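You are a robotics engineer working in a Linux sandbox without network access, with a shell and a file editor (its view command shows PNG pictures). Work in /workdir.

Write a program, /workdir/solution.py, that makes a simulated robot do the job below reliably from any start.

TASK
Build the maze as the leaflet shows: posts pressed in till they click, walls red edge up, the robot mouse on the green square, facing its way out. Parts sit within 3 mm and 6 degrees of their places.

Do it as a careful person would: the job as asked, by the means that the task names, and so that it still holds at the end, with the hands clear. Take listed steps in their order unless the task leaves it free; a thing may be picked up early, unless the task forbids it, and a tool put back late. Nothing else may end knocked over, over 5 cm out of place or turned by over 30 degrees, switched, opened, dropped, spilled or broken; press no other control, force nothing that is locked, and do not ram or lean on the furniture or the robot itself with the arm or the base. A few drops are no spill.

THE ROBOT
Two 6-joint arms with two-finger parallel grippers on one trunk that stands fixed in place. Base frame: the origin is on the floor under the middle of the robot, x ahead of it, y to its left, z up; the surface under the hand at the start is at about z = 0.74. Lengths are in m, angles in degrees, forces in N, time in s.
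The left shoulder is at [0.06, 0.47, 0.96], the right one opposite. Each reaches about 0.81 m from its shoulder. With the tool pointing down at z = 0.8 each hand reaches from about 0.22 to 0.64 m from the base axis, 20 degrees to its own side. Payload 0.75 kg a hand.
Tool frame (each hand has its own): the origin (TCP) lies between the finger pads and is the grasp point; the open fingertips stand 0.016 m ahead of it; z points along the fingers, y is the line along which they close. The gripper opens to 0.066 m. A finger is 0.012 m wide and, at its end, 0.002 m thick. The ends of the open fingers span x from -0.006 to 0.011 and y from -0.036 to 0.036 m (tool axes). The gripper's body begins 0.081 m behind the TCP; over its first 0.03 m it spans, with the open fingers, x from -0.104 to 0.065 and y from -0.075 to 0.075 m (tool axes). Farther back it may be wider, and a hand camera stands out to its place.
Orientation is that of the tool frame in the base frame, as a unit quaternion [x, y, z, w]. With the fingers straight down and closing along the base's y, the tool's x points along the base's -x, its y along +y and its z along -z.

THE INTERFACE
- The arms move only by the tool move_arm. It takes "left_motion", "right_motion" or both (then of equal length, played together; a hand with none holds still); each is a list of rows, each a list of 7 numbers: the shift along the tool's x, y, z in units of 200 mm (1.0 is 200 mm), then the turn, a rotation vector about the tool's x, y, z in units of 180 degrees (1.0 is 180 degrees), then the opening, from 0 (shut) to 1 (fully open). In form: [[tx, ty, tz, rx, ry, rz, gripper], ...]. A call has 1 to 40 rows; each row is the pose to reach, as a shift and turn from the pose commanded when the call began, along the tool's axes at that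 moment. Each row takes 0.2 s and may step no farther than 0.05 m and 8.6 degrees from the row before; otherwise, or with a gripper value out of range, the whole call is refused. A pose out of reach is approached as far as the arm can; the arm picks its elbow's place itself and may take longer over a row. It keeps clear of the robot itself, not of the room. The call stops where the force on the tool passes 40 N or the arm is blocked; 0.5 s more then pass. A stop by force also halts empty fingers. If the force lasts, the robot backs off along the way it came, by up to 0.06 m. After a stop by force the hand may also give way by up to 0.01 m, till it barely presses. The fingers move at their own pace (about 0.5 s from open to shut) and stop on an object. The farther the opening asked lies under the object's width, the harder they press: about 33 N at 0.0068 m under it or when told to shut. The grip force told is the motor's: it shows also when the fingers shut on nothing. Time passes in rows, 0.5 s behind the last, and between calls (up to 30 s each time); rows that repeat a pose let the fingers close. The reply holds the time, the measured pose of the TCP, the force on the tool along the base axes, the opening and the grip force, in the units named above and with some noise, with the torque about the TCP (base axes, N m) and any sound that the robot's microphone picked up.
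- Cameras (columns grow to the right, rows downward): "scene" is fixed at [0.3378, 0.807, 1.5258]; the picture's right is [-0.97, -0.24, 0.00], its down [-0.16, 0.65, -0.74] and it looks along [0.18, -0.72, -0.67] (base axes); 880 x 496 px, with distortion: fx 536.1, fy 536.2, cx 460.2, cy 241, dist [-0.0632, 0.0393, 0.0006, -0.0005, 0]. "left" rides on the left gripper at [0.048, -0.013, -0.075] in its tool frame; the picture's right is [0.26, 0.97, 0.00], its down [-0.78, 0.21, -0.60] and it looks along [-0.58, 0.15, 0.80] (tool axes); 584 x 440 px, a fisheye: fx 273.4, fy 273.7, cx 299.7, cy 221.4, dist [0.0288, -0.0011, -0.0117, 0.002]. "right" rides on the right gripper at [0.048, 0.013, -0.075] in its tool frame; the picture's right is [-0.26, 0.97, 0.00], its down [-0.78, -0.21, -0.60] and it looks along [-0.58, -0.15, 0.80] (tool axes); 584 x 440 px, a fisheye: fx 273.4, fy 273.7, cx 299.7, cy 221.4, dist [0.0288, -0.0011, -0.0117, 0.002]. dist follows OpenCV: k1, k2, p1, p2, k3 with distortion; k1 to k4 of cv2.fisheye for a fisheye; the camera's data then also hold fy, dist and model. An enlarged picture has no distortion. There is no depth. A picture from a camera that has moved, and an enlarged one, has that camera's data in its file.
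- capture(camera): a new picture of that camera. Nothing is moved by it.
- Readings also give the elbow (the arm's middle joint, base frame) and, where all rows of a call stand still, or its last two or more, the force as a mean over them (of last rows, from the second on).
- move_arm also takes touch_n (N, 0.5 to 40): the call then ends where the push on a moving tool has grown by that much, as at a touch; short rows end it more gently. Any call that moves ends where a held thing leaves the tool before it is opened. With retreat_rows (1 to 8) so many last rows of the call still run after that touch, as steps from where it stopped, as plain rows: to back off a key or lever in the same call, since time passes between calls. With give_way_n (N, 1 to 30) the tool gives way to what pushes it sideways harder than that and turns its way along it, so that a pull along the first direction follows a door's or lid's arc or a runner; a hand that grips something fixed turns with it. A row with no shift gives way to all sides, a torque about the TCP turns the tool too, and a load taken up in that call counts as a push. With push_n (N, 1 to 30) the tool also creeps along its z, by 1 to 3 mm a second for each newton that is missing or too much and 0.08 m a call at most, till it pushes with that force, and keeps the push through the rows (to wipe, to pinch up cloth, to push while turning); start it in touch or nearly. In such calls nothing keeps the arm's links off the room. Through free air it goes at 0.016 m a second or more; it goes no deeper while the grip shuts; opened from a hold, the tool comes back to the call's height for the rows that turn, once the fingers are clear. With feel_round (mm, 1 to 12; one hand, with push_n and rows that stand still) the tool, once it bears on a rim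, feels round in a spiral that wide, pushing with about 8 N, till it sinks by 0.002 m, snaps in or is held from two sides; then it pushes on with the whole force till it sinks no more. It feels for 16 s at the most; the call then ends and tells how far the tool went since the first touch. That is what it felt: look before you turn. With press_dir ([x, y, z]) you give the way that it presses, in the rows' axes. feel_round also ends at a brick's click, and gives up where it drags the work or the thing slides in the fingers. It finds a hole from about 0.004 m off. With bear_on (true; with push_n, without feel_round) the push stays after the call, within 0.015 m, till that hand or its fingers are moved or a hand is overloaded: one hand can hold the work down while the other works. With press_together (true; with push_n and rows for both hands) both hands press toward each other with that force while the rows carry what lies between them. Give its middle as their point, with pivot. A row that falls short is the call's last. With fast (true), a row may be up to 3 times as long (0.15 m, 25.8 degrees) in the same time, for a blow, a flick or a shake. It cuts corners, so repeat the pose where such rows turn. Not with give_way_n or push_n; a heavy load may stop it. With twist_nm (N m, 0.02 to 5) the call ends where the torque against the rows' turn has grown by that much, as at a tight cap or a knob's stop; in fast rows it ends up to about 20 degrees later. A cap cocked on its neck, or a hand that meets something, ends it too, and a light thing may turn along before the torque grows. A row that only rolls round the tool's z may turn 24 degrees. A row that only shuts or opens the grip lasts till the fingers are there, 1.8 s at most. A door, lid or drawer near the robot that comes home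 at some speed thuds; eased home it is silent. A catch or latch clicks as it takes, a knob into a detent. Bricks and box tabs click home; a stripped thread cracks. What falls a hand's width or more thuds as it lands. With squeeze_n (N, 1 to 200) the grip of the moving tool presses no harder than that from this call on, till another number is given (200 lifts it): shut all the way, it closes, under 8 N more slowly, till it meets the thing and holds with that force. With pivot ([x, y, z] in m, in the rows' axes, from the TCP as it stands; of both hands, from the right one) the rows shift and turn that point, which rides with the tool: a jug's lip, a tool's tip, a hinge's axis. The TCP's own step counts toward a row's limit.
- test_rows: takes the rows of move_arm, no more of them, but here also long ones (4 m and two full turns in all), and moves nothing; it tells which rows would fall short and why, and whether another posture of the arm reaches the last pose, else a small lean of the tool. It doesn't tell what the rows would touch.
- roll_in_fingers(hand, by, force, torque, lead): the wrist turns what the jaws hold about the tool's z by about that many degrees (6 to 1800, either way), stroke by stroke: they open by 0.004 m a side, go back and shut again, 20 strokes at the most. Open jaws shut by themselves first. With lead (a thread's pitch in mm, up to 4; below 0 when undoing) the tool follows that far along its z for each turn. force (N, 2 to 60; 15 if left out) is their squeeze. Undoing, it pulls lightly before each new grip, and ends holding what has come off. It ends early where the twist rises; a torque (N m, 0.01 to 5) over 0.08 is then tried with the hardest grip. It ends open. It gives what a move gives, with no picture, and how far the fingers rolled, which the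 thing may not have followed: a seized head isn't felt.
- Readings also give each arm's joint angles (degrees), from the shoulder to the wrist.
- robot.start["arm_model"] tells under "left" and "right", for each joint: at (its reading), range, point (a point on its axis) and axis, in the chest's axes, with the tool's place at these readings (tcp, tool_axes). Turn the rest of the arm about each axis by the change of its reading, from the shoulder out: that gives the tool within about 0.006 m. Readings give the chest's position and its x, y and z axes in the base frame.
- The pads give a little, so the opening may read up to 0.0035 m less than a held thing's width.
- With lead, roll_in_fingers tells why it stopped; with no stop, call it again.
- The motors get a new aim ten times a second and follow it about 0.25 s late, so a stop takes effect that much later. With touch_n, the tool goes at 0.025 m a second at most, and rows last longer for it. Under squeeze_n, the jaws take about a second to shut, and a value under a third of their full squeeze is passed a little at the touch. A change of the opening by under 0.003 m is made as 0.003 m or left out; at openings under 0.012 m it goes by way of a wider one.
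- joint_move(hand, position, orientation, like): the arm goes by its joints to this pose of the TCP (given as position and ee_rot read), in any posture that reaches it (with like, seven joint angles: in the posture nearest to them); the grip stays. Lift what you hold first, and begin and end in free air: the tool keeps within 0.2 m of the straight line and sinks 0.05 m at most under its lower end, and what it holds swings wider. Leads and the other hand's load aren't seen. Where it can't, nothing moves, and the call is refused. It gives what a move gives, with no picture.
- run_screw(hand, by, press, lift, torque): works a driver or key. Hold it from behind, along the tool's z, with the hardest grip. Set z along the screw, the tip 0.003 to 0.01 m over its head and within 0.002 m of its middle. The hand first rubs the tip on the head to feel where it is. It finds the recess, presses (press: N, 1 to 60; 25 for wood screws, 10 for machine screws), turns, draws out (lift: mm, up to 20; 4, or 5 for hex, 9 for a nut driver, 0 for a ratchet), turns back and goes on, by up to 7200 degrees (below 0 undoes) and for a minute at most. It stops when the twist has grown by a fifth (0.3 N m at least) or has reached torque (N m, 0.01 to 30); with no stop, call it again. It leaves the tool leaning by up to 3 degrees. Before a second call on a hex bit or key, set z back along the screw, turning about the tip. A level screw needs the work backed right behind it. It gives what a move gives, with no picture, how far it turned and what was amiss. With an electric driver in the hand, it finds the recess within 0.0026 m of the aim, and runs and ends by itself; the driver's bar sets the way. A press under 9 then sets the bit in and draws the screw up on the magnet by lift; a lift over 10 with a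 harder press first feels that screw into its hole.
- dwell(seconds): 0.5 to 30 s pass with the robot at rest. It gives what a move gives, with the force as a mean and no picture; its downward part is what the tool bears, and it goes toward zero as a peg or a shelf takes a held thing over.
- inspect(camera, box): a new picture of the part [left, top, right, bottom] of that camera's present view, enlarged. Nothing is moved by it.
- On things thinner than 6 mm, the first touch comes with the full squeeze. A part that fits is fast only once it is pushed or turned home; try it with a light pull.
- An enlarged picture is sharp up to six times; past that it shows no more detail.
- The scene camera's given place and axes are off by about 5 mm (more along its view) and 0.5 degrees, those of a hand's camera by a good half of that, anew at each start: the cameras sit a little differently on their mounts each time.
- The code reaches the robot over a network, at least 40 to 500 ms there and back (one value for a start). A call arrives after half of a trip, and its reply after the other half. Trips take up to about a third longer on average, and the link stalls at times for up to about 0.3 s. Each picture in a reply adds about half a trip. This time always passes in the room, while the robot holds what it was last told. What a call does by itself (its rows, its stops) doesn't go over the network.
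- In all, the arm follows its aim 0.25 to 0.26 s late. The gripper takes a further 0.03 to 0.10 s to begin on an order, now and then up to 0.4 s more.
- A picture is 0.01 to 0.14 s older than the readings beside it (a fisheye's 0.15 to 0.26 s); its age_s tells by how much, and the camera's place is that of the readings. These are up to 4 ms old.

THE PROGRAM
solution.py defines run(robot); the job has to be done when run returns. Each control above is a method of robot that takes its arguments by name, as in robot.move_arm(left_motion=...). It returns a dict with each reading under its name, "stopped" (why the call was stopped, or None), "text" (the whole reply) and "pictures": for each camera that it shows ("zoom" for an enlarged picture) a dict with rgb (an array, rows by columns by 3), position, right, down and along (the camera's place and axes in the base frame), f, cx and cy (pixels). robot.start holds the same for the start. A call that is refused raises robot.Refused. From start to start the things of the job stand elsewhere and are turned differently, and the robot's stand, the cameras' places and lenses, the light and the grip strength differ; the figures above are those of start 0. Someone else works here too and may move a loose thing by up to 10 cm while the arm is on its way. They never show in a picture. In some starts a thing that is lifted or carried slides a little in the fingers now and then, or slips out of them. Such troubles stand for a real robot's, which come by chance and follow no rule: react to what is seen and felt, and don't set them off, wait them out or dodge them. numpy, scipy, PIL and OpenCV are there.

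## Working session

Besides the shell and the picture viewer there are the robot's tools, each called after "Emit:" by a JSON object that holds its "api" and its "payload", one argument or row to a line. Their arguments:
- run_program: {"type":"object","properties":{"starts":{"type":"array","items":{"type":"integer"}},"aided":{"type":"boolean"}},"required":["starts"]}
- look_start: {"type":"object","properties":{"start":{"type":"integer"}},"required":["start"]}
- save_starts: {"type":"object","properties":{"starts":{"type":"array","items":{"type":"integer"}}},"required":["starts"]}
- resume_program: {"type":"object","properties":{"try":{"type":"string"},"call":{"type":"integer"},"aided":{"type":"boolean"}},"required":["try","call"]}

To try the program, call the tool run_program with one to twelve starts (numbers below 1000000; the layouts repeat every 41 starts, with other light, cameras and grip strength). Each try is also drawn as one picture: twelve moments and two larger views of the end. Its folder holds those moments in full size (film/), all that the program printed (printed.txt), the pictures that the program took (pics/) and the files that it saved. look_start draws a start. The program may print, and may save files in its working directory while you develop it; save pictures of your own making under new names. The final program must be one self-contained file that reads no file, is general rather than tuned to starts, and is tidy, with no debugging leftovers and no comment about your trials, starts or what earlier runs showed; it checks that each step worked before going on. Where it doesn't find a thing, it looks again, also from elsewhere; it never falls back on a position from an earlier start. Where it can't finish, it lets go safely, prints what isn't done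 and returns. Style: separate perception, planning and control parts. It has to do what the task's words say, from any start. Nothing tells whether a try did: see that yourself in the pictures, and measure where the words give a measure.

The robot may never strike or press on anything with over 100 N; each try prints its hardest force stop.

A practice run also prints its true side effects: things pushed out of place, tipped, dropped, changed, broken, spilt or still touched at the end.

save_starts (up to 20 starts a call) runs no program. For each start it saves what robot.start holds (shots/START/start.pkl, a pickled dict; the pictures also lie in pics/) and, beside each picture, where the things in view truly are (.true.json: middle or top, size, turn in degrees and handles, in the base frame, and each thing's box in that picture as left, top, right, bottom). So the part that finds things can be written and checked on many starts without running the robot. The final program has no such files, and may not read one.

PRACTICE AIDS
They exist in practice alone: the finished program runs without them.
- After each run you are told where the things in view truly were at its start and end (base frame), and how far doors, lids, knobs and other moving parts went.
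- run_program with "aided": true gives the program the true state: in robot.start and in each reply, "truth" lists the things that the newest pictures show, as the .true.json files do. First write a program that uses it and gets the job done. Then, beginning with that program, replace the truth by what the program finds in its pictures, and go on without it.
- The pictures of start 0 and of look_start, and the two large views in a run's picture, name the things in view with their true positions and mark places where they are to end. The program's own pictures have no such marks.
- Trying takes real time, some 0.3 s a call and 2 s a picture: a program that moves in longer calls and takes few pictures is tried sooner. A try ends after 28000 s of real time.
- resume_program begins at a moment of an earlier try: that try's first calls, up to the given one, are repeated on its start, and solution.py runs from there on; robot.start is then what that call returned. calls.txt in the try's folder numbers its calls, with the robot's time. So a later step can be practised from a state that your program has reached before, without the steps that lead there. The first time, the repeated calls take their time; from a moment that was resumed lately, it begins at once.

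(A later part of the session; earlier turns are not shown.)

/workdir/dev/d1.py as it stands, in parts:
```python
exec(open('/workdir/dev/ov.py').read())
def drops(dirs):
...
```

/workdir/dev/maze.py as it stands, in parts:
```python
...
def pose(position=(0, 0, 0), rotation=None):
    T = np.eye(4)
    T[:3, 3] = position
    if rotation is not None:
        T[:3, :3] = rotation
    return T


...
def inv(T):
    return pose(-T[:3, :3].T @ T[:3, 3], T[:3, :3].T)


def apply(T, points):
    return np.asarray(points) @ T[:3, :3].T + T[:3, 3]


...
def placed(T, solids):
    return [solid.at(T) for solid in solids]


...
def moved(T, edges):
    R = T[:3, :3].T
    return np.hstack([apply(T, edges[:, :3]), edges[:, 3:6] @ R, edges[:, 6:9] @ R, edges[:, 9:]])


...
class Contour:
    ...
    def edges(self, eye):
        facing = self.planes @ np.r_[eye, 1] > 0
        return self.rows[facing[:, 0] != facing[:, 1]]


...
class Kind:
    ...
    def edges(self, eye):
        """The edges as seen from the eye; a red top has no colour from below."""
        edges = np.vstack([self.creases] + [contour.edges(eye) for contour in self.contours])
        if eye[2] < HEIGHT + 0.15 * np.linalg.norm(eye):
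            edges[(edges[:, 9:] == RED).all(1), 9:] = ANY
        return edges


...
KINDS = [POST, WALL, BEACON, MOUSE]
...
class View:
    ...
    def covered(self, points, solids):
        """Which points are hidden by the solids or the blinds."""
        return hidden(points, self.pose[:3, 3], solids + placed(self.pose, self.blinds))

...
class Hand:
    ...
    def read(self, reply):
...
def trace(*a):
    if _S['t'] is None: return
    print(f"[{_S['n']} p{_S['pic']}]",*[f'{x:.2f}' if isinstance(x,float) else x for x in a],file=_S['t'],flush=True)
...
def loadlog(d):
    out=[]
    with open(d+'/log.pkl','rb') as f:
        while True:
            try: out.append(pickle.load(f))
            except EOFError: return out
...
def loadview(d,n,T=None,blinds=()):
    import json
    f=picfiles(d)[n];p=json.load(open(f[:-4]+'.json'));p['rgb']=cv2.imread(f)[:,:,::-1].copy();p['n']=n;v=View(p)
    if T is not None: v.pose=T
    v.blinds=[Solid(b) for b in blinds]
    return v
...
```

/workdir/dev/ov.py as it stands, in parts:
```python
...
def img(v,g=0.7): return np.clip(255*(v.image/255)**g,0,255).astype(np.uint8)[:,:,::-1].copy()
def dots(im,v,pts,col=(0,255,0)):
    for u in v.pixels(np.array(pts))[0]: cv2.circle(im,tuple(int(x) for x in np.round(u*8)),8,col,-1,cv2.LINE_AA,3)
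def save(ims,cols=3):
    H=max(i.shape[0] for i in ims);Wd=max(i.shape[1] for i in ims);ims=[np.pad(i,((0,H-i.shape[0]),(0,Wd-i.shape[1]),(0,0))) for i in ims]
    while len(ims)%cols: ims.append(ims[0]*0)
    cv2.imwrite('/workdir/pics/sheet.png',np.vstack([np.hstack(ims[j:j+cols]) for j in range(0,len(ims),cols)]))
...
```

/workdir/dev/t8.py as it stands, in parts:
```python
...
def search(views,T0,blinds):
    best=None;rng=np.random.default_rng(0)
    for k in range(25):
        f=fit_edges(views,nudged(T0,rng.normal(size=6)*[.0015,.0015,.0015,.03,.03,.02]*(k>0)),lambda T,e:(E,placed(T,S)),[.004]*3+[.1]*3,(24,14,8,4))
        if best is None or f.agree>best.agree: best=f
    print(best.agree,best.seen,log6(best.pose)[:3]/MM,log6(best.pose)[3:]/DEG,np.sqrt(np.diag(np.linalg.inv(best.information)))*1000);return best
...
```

Emit:
{"api": "run_program", "payload": {
  "starts": [14,16,3],
  "aided": true
}}

```text
start 14: the program ran to its end; ended at 1855 s after 1222 calls; force stops 0; side effects: none; picture: runs/058_start14/film.png
truly, at the start (base frame, m): maze wall middle [0.389, -0.177, 0.76], turned -71.0 degrees; maze wall middle [0.401, -0.297, 0.76], turned -66.0 degrees; maze wall middle [0.538, -0.324, 0.76], turned -67.0 degrees; maze wall middle [0.583, -0.285, 0.76], turned -91.0 degrees; maze wall middle [0.635, -0.295, 0.76], turned -96.0 degrees; maze wall middle [0.726, -0.324, 0.76], turned -106.0 degrees; goal beacon middle [0.645, 0.265, 0.77], turned 90.0 degrees; robot mouse middle [0.769, 0.262, 0.756], turned -69.0 degrees; maze post middle [0.455, 0.325, 0.768], turned -90.0 degrees; maze post middle [0.505, 0.325, 0.768], turned -90.0 degrees; maze post middle [0.555, 0.325, 0.768], turned -90.0 degrees; maze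 post middle [0.455, 0.275, 0.768], turned -90.0 degrees; maze post middle [0.505, 0.275, 0.768], turned -90.0 degrees; maze post middle [0.555, 0.275, 0.768], turned -90.0 degrees
truly, at the end (base frame, m): maze wall middle [0.605, 0.136, 0.772], turned -90.0 degrees; maze wall middle [0.65, 0.0, 0.772], turned 0.0 degrees; maze wall middle [0.514, 0.046, 0.772], turned -90.0 degrees; maze wall middle [0.47, 0.09, 0.772], turned 0.0 degrees; maze wall middle [0.605, -0.045, 0.772], turned -90.0 degrees; maze wall middle [0.56, -0.089, 0.772], turned 0.0 degrees; goal beacon middle [0.65, -0.045, 0.77], turned 6.0 degrees; robot mouse middle [0.471, 0.133, 0.768], turned -90.0 degrees; maze post middle [0.515, 0.09, 0.768], turned 0.0 degrees; maze post middle [0.515, 0.0, 0.768], turned -88.0 degrees; maze post middle [0.515, -0.09, 0.768], turned 180.0 degrees; maze post middle [0.605, 0.0, 0.768], turned -1.0 degrees; maze post middle [0.605, 0.09, 0.768], turned -1.0 degrees
post at (2, 2): the left arm was held up: (test) the held thing left the tool
post at (2, 2): the post has slid in the fingers
post at (2, 2): the post has slid in the fingers
post at (3, 1): the post has slid in the fingers
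post at (2, 1): the left arm was held up: (test) the held thing left the tool
wall from (1, 1) to (2, 1): the right arm was held up: (test) the held thing left the tool
wall from (2, 2) to (2, 3): the right arm was held up: (test) the held thing left the tool
wall from (2, 2) to (2, 3): the wall has slid in the fingers
wall from (2, 2) to (2, 3): the wall has slid in the fingers
wall from (2, 2) to (2, 3): the wall does not go in
wall from (2, 2) to (2, 3): the wall has slid in the fingers
wall from (2, 2) to (2, 3): the wall has slid in the fingers
wall from (2, 2) to (2, 3): the wall has slid in the fingers
wall from (2, 2) to (2, 3): the wall is not where it was put
wall from (2, 2) to (3, 2): the right arm was held up: (test) the held thing left the tool
wall from (3, 1) to (3, 2): the right arm was held up: (test) the held thing left the tool
The maze is built.

start 16: the program ran to its end; ended at 1588 s after 893 calls; force stops 1, the hardest at 48 N; side effects: maze wall4 is still touched; picture: runs/058_start16/film.png
truly, at the start (base frame, m): maze wall middle [0.37, -0.181, 0.76], turned -77.0 degrees; maze wall middle [0.476, -0.264, 0.76], turned -76.0 degrees; maze wall middle [0.537, -0.285, 0.76], turned -100.0 degrees; maze wall middle [0.594, -0.27, 0.76], turned -97.0 degrees; maze wall middle [0.634, -0.26, 0.76], turned -86.0 degrees; maze wall middle [0.725, -0.281, 0.76], turned -94.0 degrees; goal beacon middle [0.645, 0.265, 0.77], turned 90.0 degrees; robot mouse middle [0.767, 0.357, 0.756], turned -95.0 degrees; maze post middle [0.455, 0.325, 0.768], turned -90.0 degrees; maze post middle [0.505, 0.325, 0.768], turned -90.0 degrees; maze post middle [0.555, 0.325, 0.768], turned -90.0 degrees; maze post middle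 [0.455, 0.275, 0.768], turned -90.0 degrees; maze post middle [0.505, 0.275, 0.768], turned -90.0 degrees; maze post middle [0.555, 0.275, 0.768], turned -90.0 degrees
truly, at the end (base frame, m): maze wall middle [0.606, 0.135, 0.772], turned -90.0 degrees; maze wall middle [0.65, 0.0, 0.772], turned -180.0 degrees; maze wall middle [0.47, 0.091, 0.772], turned 0.0 degrees; maze wall middle [0.515, 0.045, 0.772], turned -90.0 degrees; maze wall middle [0.396, 0.04, 0.824], turned 160.0 degrees; maze wall middle [0.725, -0.281, 0.76], turned -94.0 degrees; goal beacon middle [0.645, 0.265, 0.77], turned 90.0 degrees; robot mouse middle [0.767, 0.357, 0.756], turned -95.0 degrees; maze post middle [0.515, 0.09, 0.768], turned 0.0 degrees; maze post middle [0.515, 0.0, 0.768], turned 90.0 degrees; maze post middle [0.515, -0.09, 0.768], turned 180.0 degrees; maze post middle [0.605, 0.0, 0.768], turned -1.0 degrees; maze post middle [0.605, 0.09, 0.768], turned 0.0 degrees; maze post middle [0.605, -0.09, 0.768], turned 179.0 degrees
post at (2, 2): the left arm was held up: (test) the held thing left the tool
post at (2, 2): the post has slid in the fingers
post at (2, 2): the post has slid in the fingers
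post at (2, 1): the left arm was held up: (test) the held thing left the tool
wall from (1, 1) to (2, 1): the right arm was held up: (test) the held thing left the tool
wall from (2, 2) to (2, 3): the right arm was held up: (test) the held thing left the tool
wall from (2, 2) to (3, 2): the right arm was held up: (test) the held thing left the tool
wall from (2, 2) to (3, 2): the wall has slid in the fingers
wall from (2, 2) to (3, 2): the wall has slid in the fingers
wall from (2, 2) to (3, 2): the wall has slid in the fingers
wall from (2, 2) to (3, 2): the wall has slid in the fingers
wall from (2, 2) to (3, 2): the wall has slid in the fingers
wall from (2, 2) to (3, 2): the right hand does not see the wall
wall from (2, 2) to (3, 2): the right hand does not see the wall
wall from (2, 2) to (3, 2): the right hand does not see the wall
wall from (2, 2) to (3, 2): the right hand missed the wall
wall from (2, 2) to (3, 2): the wall has slid in the fingers
wall from (2, 2) to (3, 2): the right hand does not see the wall
wall from (2, 2) to (3, 2): the right hand does not see the wall
Giving up: the wall from (2, 2) to (3, 2) does not get into place
The hands could not be cleared: the left arm was held up: stopped in row 1 (left hand): the force on the tool passed its limit at 48 N (the readings are from after the stop); the commanded pose is now the measured one
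Not done: wall from (2, 2) to (3, 2), wall from (3, 1) to (3, 2), beacon on the gold square, mouse on the green square

start 3: the program ran to its end; ended at 1591 s after 993 calls; force stops 0; side effects: none; picture: runs/058_start3/film.png
truly, at the start (base frame, m): maze wall middle [0.409, -0.309, 0.76], turned -123.0 degrees; maze wall middle [0.377, -0.2, 0.76], turned -66.0 degrees; maze wall middle [0.493, -0.262, 0.76], turned -73.0 degrees; maze wall middle [0.554, -0.338, 0.76], turned -123.0 degrees; maze wall middle [0.76, -0.287, 0.76], turned -107.0 degrees; maze wall middle [0.647, -0.291, 0.76], turned -88.0 degrees; goal beacon middle [0.645, 0.265, 0.77], turned 90.0 degrees; robot mouse middle [0.716, 0.357, 0.756], turned -88.0 degrees; maze post middle [0.455, 0.325, 0.768], turned -90.0 degrees; maze post middle [0.505, 0.325, 0.768], turned -90.0 degrees; maze post middle [0.555, 0.325, 0.768], turned -90.0 degrees; maze post middle [0.455, 0.275, 0.768], turned -90.0 degrees; maze post middle [0.505, 0.275, 0.768], turned -90.0 degrees; maze post middle [0.555, 0.275, 0.768], turned -90.0 degrees
truly, at the end (base frame, m): maze wall middle [0.65, 0.0, 0.772], turned -180.0 degrees; maze wall middle [0.606, 0.135, 0.772], turned -90.0 degrees; maze wall middle [0.515, 0.045, 0.772], turned -90.0 degrees; maze wall middle [0.47, 0.09, 0.772], turned 0.0 degrees; maze wall middle [0.56, -0.09, 0.772], turned 180.0 degrees; maze wall middle [0.605, -0.045, 0.772], turned -90.0 degrees; goal beacon middle [0.65, -0.045, 0.77], turned 1.0 degrees; robot mouse middle [0.47, 0.136, 0.768], turned -91.0 degrees; maze post middle [0.515, 0.09, 0.768], turned 0.0 degrees; maze post middle [0.515, 0.0, 0.768], turned 2.0 degrees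; maze post middle [0.515, -0.09, 0.768], turned -91.0 degrees; maze post middle [0.605, 0.0, 0.768], turned 0.0 degrees; maze post middle [0.605, 0.09, 0.768], turned 0.0 degrees; maze post middle [0.605, -0.09, 0.768], turned 0.0 degrees
post at (2, 2): the left arm was held up: (test) the held thing left the tool
post at (2, 1): the left arm was held up: (test) the held thing left the tool
wall from (1, 1) to (2, 1): the right arm was held up: (test) the held thing left the tool
wall from (2, 2) to (2, 3): the right arm was held up: (test) the held thing left the tool
wall from (2, 2) to (3, 2): the right arm was held up: (test) the held thing left the tool
wall from (3, 1) to (3, 2): the right arm was held up: (test) the held thing left the tool
The maze is built.
```

```bash
cd /workdir; for s in 14 16 3; do grep -A12 -E "forced" runs/058_start$s/trace.txt >/dev/null; python3 - <<E
import re
L=open('runs/058_start$s/trace.txt').read().split('\n')
for i,l in enumerate(L):
    if 'forced' in l:
        prev=[x for x in L[:i] if 'scrutinise' in x][-1]
        nx=[x for x in L[i:] if 'scrutinise' in x][0];d=[x for x in L[i:] if 'DRAG' in x or 'dragged' in x][:2]
        g=lambda x:re.search(r'\[([-\d. ]+)\] (True|False)',x)[1]
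        print($s,l.split('forced')[1][:7],d[0].split('DRAG')[1][:110] if d else '', d[1].split('dragged')[1] if d else '','|',g(prev),'->',g(nx))
E
done; awk '/^\[7[0-9][0-9] |^\[8[0-9][0-9] /' runs/058_start16/trace.txt | grep -vE "way|miss|down|from|fix|draw|TEXT|CHECK|back" | cut -c1-210 | tail -48
```

```text
14  0.94 [  post [ 12.65 144.07  14.05] [-22.98 -19.28   0.  ] l lean 30 hd 1 roll 20 J2 50 J4 -38 J5 39  [-22.72 -16.44  -8.2 ] [ 8.3 -6.3 -3.2] |  -2.74 145.84   6.9  -> -62.44 111.76   6.85
14  1.73 [  wall [  5.72 -81.52  12.23] [-15.   -25.98   0.  ] r lean 10 hd 33 roll 20 J2 55 J4 -2 J5 43  [-17.14 -23.48  -1.07] [10.5 10.3 -1.4] |  25.51 -84.4    6.18 ->    7.87 -108.86    6.06
14  54.11   wall [15.45 37.87 12.45] [28.19 10.26  0.  ] l lean 30 hd -31 roll -20 J2 58 J4 -9 J5 35  [25.03  5.93 -0.78] [-14.7   9.8   6.5] | 11.25 57.42  6.2  -> 33.82 66.6   6.07
14  2.06 [  wall [ -39.42 -291.     -0.01] [ 15.   -25.98   0.  ] r lean -0 hd 0 roll 0 J2 43 J4 1 J5 55  [ 13.06 -24.2   -1.14] [-8.8 -1.2  4.2] |  -52.73 -276.08   -5.98 ->  -43.16 -294.04   -6.02
16  8.14 [  post [75.58 45.44 14.16] [-61.28  51.42   0.  ] l lean 60 hd -15 roll 0 J2 65 J4 -87 J5 26  [-62.09  53.33  -2.37] [ 6.7 -6.1 -5.1] | 60.52 41.77  7.08 ->  5.54 99.27  7.27
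16  9.04 [  wall [  18.51 -107.72   12.34] [-22.98 -19.28   0.  ] r lean 20 hd 58 roll 20 J2 54 J4 21 J5 42  [-22.92 -17.08  -1.52] [12.   7.1 -2.2] |  33.5  -94.48   6.11 ->    9.31 -111.18    5.64
16  3.70 [  wall [  19.11 -127.59   12.02] [-22.98  19.28   0.  ] r lean 10 hd 27 roll -20 J2 53 J4 -3 J5 43  [-19.53  15.57  -1.08] [2.1 0.3 1.1] |   -0.77 -129.79    5.94 ->  -22.11 -114.58    6.42
16  1.43 [  wall [-11.36  49.66  40.  ] [20.   34.64  0.  ] l lean 30 hd -45 roll 0 J2 52 J4 1 J5 40  [18.63 37.19 -9.17] [ 4.  -3.8 -2.8] | -11.47  49.57  40.   -> -26.48  60.1    6.19
3  0.91 [  post [-110.49  262.05   14.03] [ -5.21 -29.54   0.  ] l lean -0 hd 0 roll 0 J2 34 J4 2 J5 50  [ -6.28 -27.78  -3.8 ] [-8.8  6.5  1.3] | -115.18  247.28    7.02 -> -118.15  237.94    7.17
3  0.75 [  post [-88.63  93.98  14.14] [28.19 10.26  0.  ] l lean 10 hd -45 roll 0 J2 47 J4 3 J5 52  [25.22  8.42 -5.03] [-11.2   7.6   2.6] | -75.63  85.54   7.14 -> -56.16  96.34   7.12
3  2.56 [  wall [ -58.86 -146.06   12.07] [-15.    25.98   0.  ] r lean 10 hd 30 roll 0 J2 48 J4 -6 J5 54  [-11.67  24.88  -1.77] [-8.6 -7.8  3.6] |  -55.05 -126.42    5.95 ->  -67.1  -104.56    6.12
3  0.85 [  wall [-219.28  -83.29   -0.35] [-22.98  19.28   0.  ] r lean -0 hd 0 roll 0 J2 43 J4 -4 J5 57  [-20.06  17.08  -1.06] [-5.1 -9.5  5.4] | -199.29  -83.99   -6.36 -> -219.29  -68.66   -6.07
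3  55.37   wall [  76.31 -103.47   12.14] [-15.   -25.98   0.  ] r lean 30 hd 44 roll -20 J2 62 J4 10 J5 37  [-15.33 -21.72  -1.12] [11.3  8.2 -1.8] |   90.69 -117.37    6.15 ->   74.34 -140.79    5.89
3  5.53 [  wall [ 161.39 -265.44    0.26] [-75.18 -27.36   0.  ] r lean 40 hd -8 roll 20 J2 64 J4 -45 J5 35  [-73.16 -30.29  -0.56] [ 8.6  4.5 -2.3] |  152.3  -283.26   -5.82 ->   95.52 -277.25   -6.44
[810 p154]   recheck beacon 120 150
[812 p155] scrutinise wall 2 140 162 sure 0.60320854 [  1.87 120.6    5.94] True TRUE d [ 0.2  0.4 -0.1] dyaw -0.4 tilt 90/89.6
[812 p155] == TAKE wall [  1.87 120.6    5.94] l lean -15 hd -84 roll 0 J2 58 J4 10 J5 63 [ 0.  0. 20.] skew 10.00 cost 4.03
[815 p156] locate wall 58 64 [  1.29 120.7    5.33] moved [-0.59  0.09 -0.61 -0.02 -0.05  0.  ] TRUE d [0.8 0.3 0.5] dyaw -0.4 tilt 90/89.6
[821 p156] clasp 39.90 40.00 [-12.5    8.27   2.63] [ 0.58 -0.81  0.13]
[824 p157] examine 53 75 slip [ -2.05 -39.7   -0.48   6.06  -8.91  -3.63] board 55 77 [0.59 0.36 0.27] at [ 43.37 127.29  47.99] TRUE d [ 22.2  11.7 -26.6] dyaw -12.2 tilt 0/93.9
[824 p157] == HANDOVER 15.53 l lean -41 hd -94 roll 73 J2 39 J4 103 J5 60 r lean 40 hd 130 roll -21 J2 52 J4 47 J5 81
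[826 p158] examine 59 75 slip [ 0.21 -0.25  5.06 -0.    1.62  0.79] board 135 156 [ 0.26  0.24 -0.07] at [-157.1     4.31   79.77] TRUE d [-4.6 -4.1 40.5] dyaw 7.4 tilt 16/20.7
[826 p158] TROUBLE the wall has slid in the fingers
[827 p158] == HANDOVER 14.44 l lean -19 hd 15 roll 40 J2 52 J4 -48 J5 77 r lean 40 hd 115 roll 54 J2 45 J4 72 J5 71
[830 p159] examine 53 75 slip [-1.02 -0.15 -0.06 -0.46 -9.07 -0.77] board 284 421 [-0.41 -0.2   0.43] at [-176.76    2.87   88.2 ] TRUE d [27.4 -2.8 30.4] dyaw 9.5 tilt 51/55.3
[830 p159] TROUBLE the wall has slid in the fingers
[831 p159] == HANDOVER 15.57 l lean -47 hd -86 roll 73 J2 36 J4 115 J5 56 r lean 40 hd 130 roll -21 J2 52 J4 47 J5 81
[834 p160] examine 54 75 slip [  0.03  -0.18   5.82  -0.86 -10.11  -0.51] board 151 174 [0.77 0.69 0.01] at [-153.51    3.37   80.89] TRUE d [-5.   0.8 42.4] dyaw 24.7 tilt 17/20.9
[834 p160] TROUBLE the wall has slid in the fingers
[835 p160] == HANDOVER 15.83 l lean -56 hd -76 roll 72 J2 34 J4 134 J5 54 r lean 40 hd 130 roll -21 J2 52 J4 47 J5 81
[837 p161] examine 54 70 slip [ -6.81  -0.98  12.57  -0.84 -29.82  -3.24] board 203 233 [0.4  0.5  0.96] at [-158.67   -6.98   78.3 ] TRUE d [-3.2 14.2 47. ] dyaw 53.3 tilt 17/20.4
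[837 p161] TROUBLE the wall has slid in the fingers
[838 p161] == HANDOVER 16.14 l lean 56 hd -113 roll 72 J2 52 J4 83 J5 80 r lean 60 hd 94 roll 11 J2 36 J4 88 J5 49
[840 p162] examine 46 54 slip [-25.17   1.16  -7.39  -1.52 -28.93  -1.69] board 168 187 [ 0.14 -0.13  0.58] at [-183.62   22.74   90.86] TRUE d [46.6 -9.1 31.5] dyaw 89.0 tilt 21/21.4
[840 p162] TROUBLE the wall has slid in the fingers
[841 p162] == HANDOVER 15.66 l lean 51 hd -82 roll 68 J2 39 J4 112 J5 54 r lean 56 hd 105 roll 21 J2 40 J4 74 J5 58
[843 p163] examine 51 55 slip [-0.16 -0.07 -0.41  0.35 -1.33 -0.34] board 170 210 [0.12 0.34 0.04] at [-166.47    7.08   83.78] TRUE d [46.4 14.2 30.3] dyaw -87.4 tilt 25/26.1
[845 p164] locate wall 55 94 [-155.18   -8.1    86.89] moved [ 11.3  -15.17   3.11 -20.75   2.2    4.52] TRUE d [34.3 22.1 27.8] dyaw 88.1 tilt 25/24.0
[845 p164] TROUBLE the right hand does not see the wall
[846 p164] == HANDOVER 15.64 l lean 50 hd -81 roll 69 J2 38 J4 114 J5 53 r lean 56 hd 105 roll 21 J2 40 J4 74 J5 58
[849 p165] examine 52 55 slip [ 1.33 -0.22  1.93 -0.25  3.06  0.63] board 178 215 [0.3  0.13 0.43] at [-162.03    5.72   83.09] TRUE d [44.2 16.4 32.8] dyaw 90.0 tilt 24/25.1
[851 p166] locate wall 56 98 [-152.21    3.3    86.  ] moved [  9.82  -2.42   2.92 -18.4    1.07   9.84] TRUE d [33.8 11.6 29.5] dyaw 80.3 tilt 24/22.6
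[851 p166] TROUBLE the right hand does not see the wall
[852 p166] == HANDOVER 15.67 l lean 53 hd -84 roll 68 J2 40 J4 110 J5 55 r lean 56 hd 105 roll 21 J2 40 J4 74 J5 58
[855 p167] examine 51 55 slip [ 0.27 -0.06  0.41 -0.06  1.69  0.39] board 176 206 [0.18 0.13 0.11] at [-165.9     4.53   83.15] TRUE d [45.2 14.7 31.7] dyaw 87.8 tilt 24/25.1
[857 p168] locate wall 58 94 [-155.35    6.17   85.56] moved [ 10.54   1.64   2.41 -19.01   2.15   7.89] TRUE d [34.8  5.9 29. ] dyaw 80.1 tilt 24/23.0
[857 p168] TROUBLE the right hand does not see the wall
[858 p168] == HANDOVER 15.74 l lean 26 hd -88 roll 72 J2 39 J4 101 J5 54 r lean 60 hd 94 roll 11 J2 36 J4 88 J5 49
[861 p169] examine 51 55 slip [ 0.11  0.02  0.13 -0.23 -0.65  0.15] board 175 201 [-0.05 -0.05  0.18] at [-161.05    8.65   83.74] TRUE d [40.8  8.2 38.8] dyaw 87.1 tilt 20/22.4
[863 p170] locate wall 61 92 [-151.86    4.94   87.6 ] moved [  9.19  -3.72   3.86 -19.32   3.89   7.32] TRUE d [29.9  5.  34. ] dyaw 80.2 tilt 20/14.4
[868 p170] clasp 0.00 12.00 [-9.05 -7.91  0.69] [ 0.85 -0.88 -0.76]
[870 p170] == HANDOVER 15.69 l lean 54 hd -85 roll 68 J2 40 J4 108 J5 56 r lean 56 hd 105 roll 21 J2 40 J4 74 J5 58
[873 p171] examine 52 55 slip [ 1.06 -0.3   2.52 -0.14  6.2   0.76] board 176 204 [ 0.21 -0.1   0.17] at [-165.16    2.63   83.01] TRUE d [44.4 16.5 31.9] dyaw 82.2 tilt 24/25.1
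[873 p171] TROUBLE the wall has slid in the fingers
[874 p171] == HANDOVER 15.85 l lean 33 hd -93 roll 71 J2 42 J4 94 J5 59 r lean 60 hd 94 roll 11 J2 36 J4 88 J5 49
[876 p172] examine 49 55 slip [ 1.1  -0.11  1.32 -0.02  4.78  0.42] board 167 191 [-0.15  0.04  0.31] at [-161.51    6.5    82.45] TRUE d [41.3  8.5 39.1] dyaw 75.9 tilt 21/22.7
[878 p173] locate wall 55 93 [-152.24    9.24   87.25] moved [  9.28   2.74   4.8  -18.65   5.93   8.48] TRUE d [29.5 -1.1 33.6] dyaw 68.8 tilt 21/16.5
[878 p173] TROUBLE the right hand does not see the wall
[879 p173] == HANDOVER 15.93 l lean 39 hd -98 roll 71 J2 44 J4 90 J5 64 r lean 60 hd 94 roll 11 J2 36 J4 88 J5 49
[882 p174] examine 50 55 slip [ 0.66 -0.    0.57  0.02 -1.84 -0.34] board 156 180 [ 0.   -0.03  0.8 ] at [-161.18    7.1    81.57] TRUE d [41.9  5.9 38. ] dyaw 78.7 tilt 21/22.9
[884 p175] locate wall 57 93 [-150.1    12.84   85.85] moved [ 11.08   5.74   4.28 -19.77   6.8    4.22] TRUE d [29.3 -6.7 33. ] dyaw 75.2 tilt 21/17.0
[884 p175] TROUBLE the right hand does not see the wall
```

```bash
cd /workdir; cat > dev/k1.py <<'E'
# k1.py DIR pic...  : overlays of kept fits (green = no edge found, magenta = edge found)
exec(open('/workdir/dev/ov.py').read())
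d=sys.argv[1];want=list(map(int,sys.argv[2:]));ims=[]
for r in loadlog(d):
    if r[0]=='keep' and r[1] in('held','locate','check') and r[2][0]['pic'] in want:
        v,name,A,B=r[2];kind=next(k for k in KINDS if k.name==name);v=loadview(d,v['pic'],v['pose'],v['blinds'])
        im=img(v,0.9)
        for T,col in((A,(255,120,0)),(B,(0,0,255))):
            e=moved(T,kind.edges(apply(inv(T),v.pose[:3,3])));e=e[~v.covered(e[:,:3],placed(T,kind.solids))];dots(im,v,e[:,:3],col)
        im=cv2.resize(im,(500,500),interpolation=cv2.INTER_AREA);cv2.putText(im,str(r[2][0]['pic']),(5,20),0,0.7,(0,255,255),2);ims.append(im)
save(ims,3)
E
grep -E "==|TROUBLE|examine|twist" runs/058_start14/trace.txt | grep -B3 -E "TROUBLE the (wall|post)" | cut -c1-200 | head -60; python3 dev/k1.py runs/058_start16 157 158 163
```

```text
[194 p64] examine 155 186 slip [-0.45 -0.18  0.14  0.14 -1.08 -0.26] board 105 113 [ 0.21 -0.08  0.05] at [-170.83    7.29   96.56] TRUE d [ 0.6  0.7 -0.6] dyaw -41.7 tilt 79/78.7
[194 p64] == PUT post goal [45.   0.   1.5] r lean 39 hd 45 roll 0 J2 64 J4 6 J5 34 cost 3.30
[196 p65] examine 113 172 slip [ 0.43  0.74 -1.07  0.78 16.39  2.35] board 159 171 [-0.07  0.04 -0.  ] at [38.01 -5.09 25.26] TRUE d [ 2.7  0.3 -1.1] dyaw -16.7 tilt 6/16.3
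[196 p65] TROUBLE the post has slid in the fingers
[197 p65] == PUT post relay [-45. -90.   4.] r lean 55 hd 92 roll -1 J2 50 J4 73 J5 51 cost 24.49
[199 p66] examine 117 166 slip [ -2.37  -1.3    3.29   9.16 -11.02   7.09] board 251 315 [ 0.4   0.18 -0.06] at [-50.43 -90.51  23.49] TRUE d [ 0.4  0.5 -0.7] dyaw -5.3 tilt 10/11.3
[199 p66] TROUBLE the post has slid in the fingers
--
[261 p76] examine 156 179 slip [-0.02 -0.03  0.08  0.06  0.04 -0.03] board 129 152 [-0.12  0.09  0.34] at [-53.17   4.    24.15] TRUE d [ 0.1 -0.  -0.7] dyaw 0.1 tilt 0/0.2
[261 p76]  twist [ 0.13 -0.13  0.09]
[273 p77] examine 156 179 slip [ 0.66 -0.2  -0.71  0.22  1.36 -0.13] board 135 149 [-0.27 -0.29  0.31] at [-51.18   5.68  23.41] TRUE d [ 0.1 -0.4 -0.9] dyaw 0.8 tilt 2/1.2
[273 p77] TROUBLE the post has slid in the fingers
--
[762 p152] examine 78 97 slip [-0.11  0.08  0.06 -0.12  0.05  0.07] board 225 248 [ 0.13 -0.21  1.1 ] at [86.71 -7.85 55.88] TRUE d [-2.6  2.1  0.6] dyaw 2.1 tilt 14/12.4
[762 p152]  twist [-0.41  0.18  0.09]
[777 p153] examine 73 92 slip [-21.16  -1.87  27.63   0.48   1.83  -0.34] board 224 250 [ 0.12 -0.13  1.03] at [120.62  -7.22  54.66] TRUE d [-37.1   1.2   2.7] dyaw 1.9 tilt 14/11.6
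[777 p153] TROUBLE the wall has slid in the fingers
--
[805 p156] examine 80 97 slip [-0.63 -0.    0.53 -0.1  -0.1  -0.07] board 235 282 [-0.1   0.21  0.56] at [85.58 -5.01 54.08] TRUE d [-40.5   2.    0.9] dyaw 2.7 tilt 3/0.1
[805 p156]  twist [ 0.06  0.11 -0.25]
[818 p157] examine 80 96 slip [-1.54 -0.16  1.6   0.13 -0.05 -0.04] board 229 284 [ 0.02 -0.01  0.63] at [87.09 -4.26 54.27] TRUE d [-43.1   2.3   1.7] dyaw 2.0 tilt 3/0.1
[818 p157] TROUBLE the wall has slid in the fingers
--
[890 p163]  twist [ 0.04  0.11 -0.05]
[903 p164] examine 83 101 slip [-0.14  0.02 -0.16  0.01 -0.17 -0.01] board 233 285 [-0.19  0.29  0.48] at [84.04 -4.39 54.09] TRUE d [-42.    2.4   0.9] dyaw 2.0 tilt 3/0.3
[903 p164]  twist [-0.07  0.25 -0.01]
[914 p164] TROUBLE the wall does not go in
[915 p164] == PUT wall relay [-210.    0.  -12.] r lean 50 hd 95 roll 3 J2 36 J4 92 J5 38 cost 16.89
[917 p165] examine 74 89 slip [-2.02  0.56 -4.7  -0.45  2.44  0.68] board 2 4 [-0.07  0.07  0.04] at [-213.9    -8.03    8.73] TRUE d [ -1.3 -40.8  -2.7] dyaw 2.0 tilt 3/2.5
[917 p165] TROUBLE the wall has slid in the fingers
[921 p165] == PUT wall goal [90.  0. 20.] r lean 53 hd 4 roll 2 J2 64 J4 -57 J5 43 cost 19.16
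[923 p166] examine 83 101 slip [ 1.   -0.62  6.84  0.24 -2.82 -0.61] board 219 279 [-0.01 -0.11  0.5 ] at [89.61 -6.81 48.56] TRUE d [-44.6   2.6  -0.5] dyaw 2.0 tilt 5/3.0
[923 p166] TROUBLE the wall has slid in the fingers
[924 p166] == PUT wall relay [-210.    0.  -12.] r lean 50 hd 95 roll 3 J2 35 J4 92 J5 38 cost 17.88
[926 p167] examine 66 87 slip [-9.84 -0.3  11.58 -0.33  0.92  0.13] board 1 2 [-0.02  0.   -0.08] at [-215.66   11.26    3.1 ] TRUE d [ -1.4 -60.5   1.9] dyaw 1.6 tilt 3/0.8
[926 p167] TROUBLE the wall has slid in the fingers
[930 p167] == PUT wall relay [-210.    0.  -12.] r lean 51 hd 79 roll 2 J2 31 J4 127 J5 32 cost 20.38
[932 p168] examine 75 98 slip [ 0.26 -0.23 -0.08  0.36  0.54  0.06] board 16 41 [-0.23  0.08 -0.33] at [-213.25   -6.27    3.03] TRUE d [-17.7 -56.8   1. ] dyaw 2.8 tilt 3/0.3
[932 p168]  twist [0.34 0.   0.76]
[946 p171] TROUBLE the wall is not where it was put
```

View /workdir/pics/sheet.png

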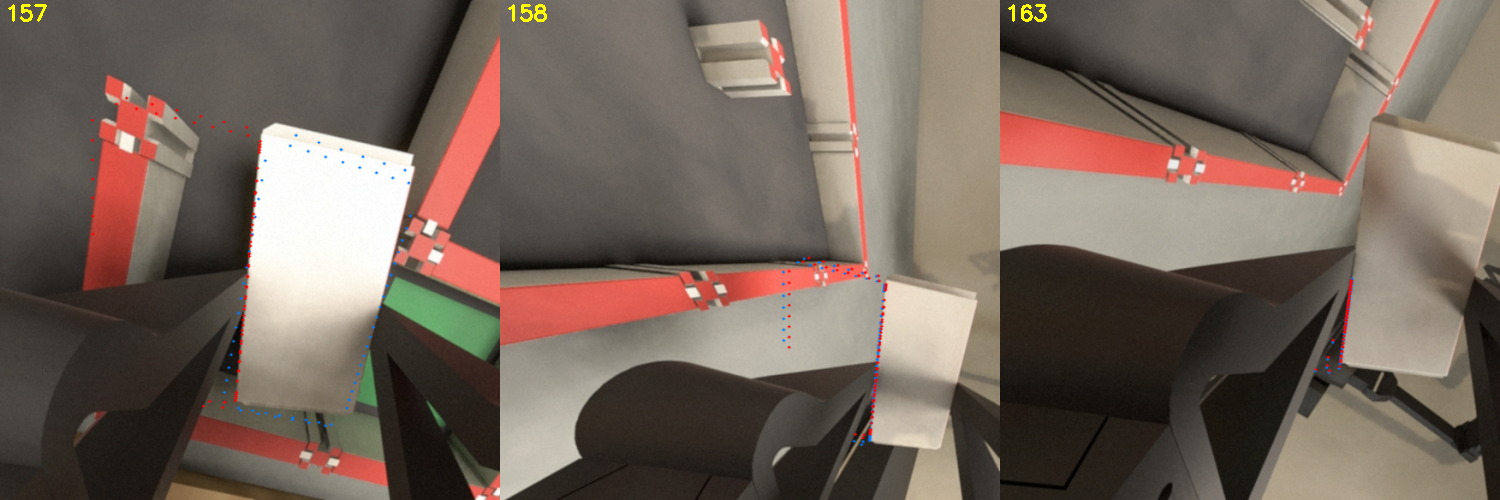

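```bash
cd /workdir; python3 dev/k1.py runs/058_start14 152 153 156 64 65 66; grep -E "^\[(76[2-9]|77[0-7]) " runs/058_start14/trace.txt | cut -c1-120;  grep -E "^\[(26[1-9]|27[0-3]) " runs/058_start14/trace.txt | cut -c1-120; grep -E "^\[(19[0-9]|2[0-5][0-9]) " runs/058_start14/trace.txt | grep == | cut -c1-150
```

```text
[762 p152] examine 78 97 slip [-0.11  0.08  0.06 -0.12  0.05  0.07] board 225 248 [ 0.13 -0.21  1.1 ] at [86.71 -7.85 55
[762 p152]  twist [-0.41  0.18  0.09]
[762 p152]    from [-4.09 -3.61 15.07]
[763 p152]    down 6.03 [-2.38  0.04  6.18]
[764 p152]    down 1.52 [0.43 0.49 1.43]
[765 p152]    down 0.00 [0.91 1.42 0.53]
[766 p152]    fix [1.37 1.73 0.48]
[767 p152]    fix [1.44 1.66 0.49]
[768 p152]    fix [1.53 1.6  0.49]
[769 p152]    feel [-2.  0.] [-0.67  1.42  1.36] [-16.32  -1.69   5.4 ]
[770 p152]    feel [-0.17  0.  ] [0.66 1.2  1.67] [-17.01  -1.91   4.3 ]
[771 p152]    feel [1.16 0.  ] [1.79 0.56 1.64] [-14.12  -1.65   5.  ]
[772 p152]    feel [2.29 0.  ] [ 1.91 -0.43 -0.65] [-17.16  -3.06   3.7 ]
[773 p152]    feel [ 1.91 -0.43] [ 2.5  -0.53 -0.76] [-17.5   -3.81   4.2 ]
[774 p152]    feel [3. 0.] [ 3.1   0.28 -0.97] [-19.97  -2.74   4.8 ]
[775 p152]    draw [-0.15 -0.81  5.93] [-11.3 -14.1   2.8]
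[775 p152]   way right 0.00 0 2.00 1
[777 p153] examine 73 92 slip [-21.16  -1.87  27.63   0.48   1.83  -0.34] board 224 250 [ 0.12 -0.13  1.03] at [120.62  
[777 p153] TROUBLE the wall has slid in the fingers
[261 p76] examine 156 179 slip [-0.02 -0.03  0.08  0.06  0.04 -0.03] board 129 152 [-0.12  0.09  0.34] at [-53.17   4.  
[261 p76]  twist [ 0.13 -0.13  0.09]
[261 p76]    from [-5.6  -3.99 14.15]
[262 p76]    down 5.58 [-2.88  0.01  6.62]
[263 p76]    down 1.29 [-0.77  0.49  0.9 ]
[264 p76]    down 0.00 [0.88 0.62 0.5 ]
[265 p76]    feel [-2.  0.] [-1.33 -0.2  -0.31] [-15.91  -2.49   4.4 ]
[266 p76]    feel [-0.83  0.  ] [ 0.19  0.35 -1.06] [-16.76  -2.49   3.9 ]
[267 p76]    feel [0.19 0.35] [ 0.34  0.37 -1.07] [-19.94  -2.     5.5 ]
[268 p76]    feel [1.19 0.  ] [ 0.95  0.68 -0.87] [-21.28  -1.93   5.6 ]
[269 p76]    feel [2.19 0.  ] [ 0.92  0.58 -0.89] [-21.21  -2.85   6.  ]
[270 p76]    feel [3.19 0.  ] [ 1.96  0.08 -0.76] [-22.98  -2.5    5.4 ]
[271 p76]    draw [-1.71 -1.07  2.13] [-5.2  3.9 -2.7]
[271 p76]   way left 0.00 0 2.00 1
[273 p77] examine 156 179 slip [ 0.66 -0.2  -0.71  0.22  1.36 -0.13] board 135 149 [-0.27 -0.29  0.31] at [-51.18   5.68
[273 p77] TROUBLE the post has slid in the fingers
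[194 p64] == PUT post goal [45.   0.   1.5] r lean 39 hd 45 roll 0 J2 64 J4 6 J5 34 cost 3.30
[197 p65] == PUT post relay [-45. -90.   4.] r lean 55 hd 92 roll -1 J2 50 J4 73 J5 51 cost 24.49
[203 p66] == PUT post goal [45.   0.   1.5] r lean 44 hd 13 roll -0 J2 66 J4 -36 J5 39 cost 8.75
[233 p71] == TAKE post [ -5.05 325.1    0.  ] l lean 40 hd -89 roll 0 J2 47 J4 48 J5 66 [ 0.  0. 30.] skew 0.00 cost 0.33
[245 p73] == PUT post relay [-45.    0.    1.5] l lean 40 hd -90 roll -1 J2 61 J4 43 J5 55 cost 7.20
```

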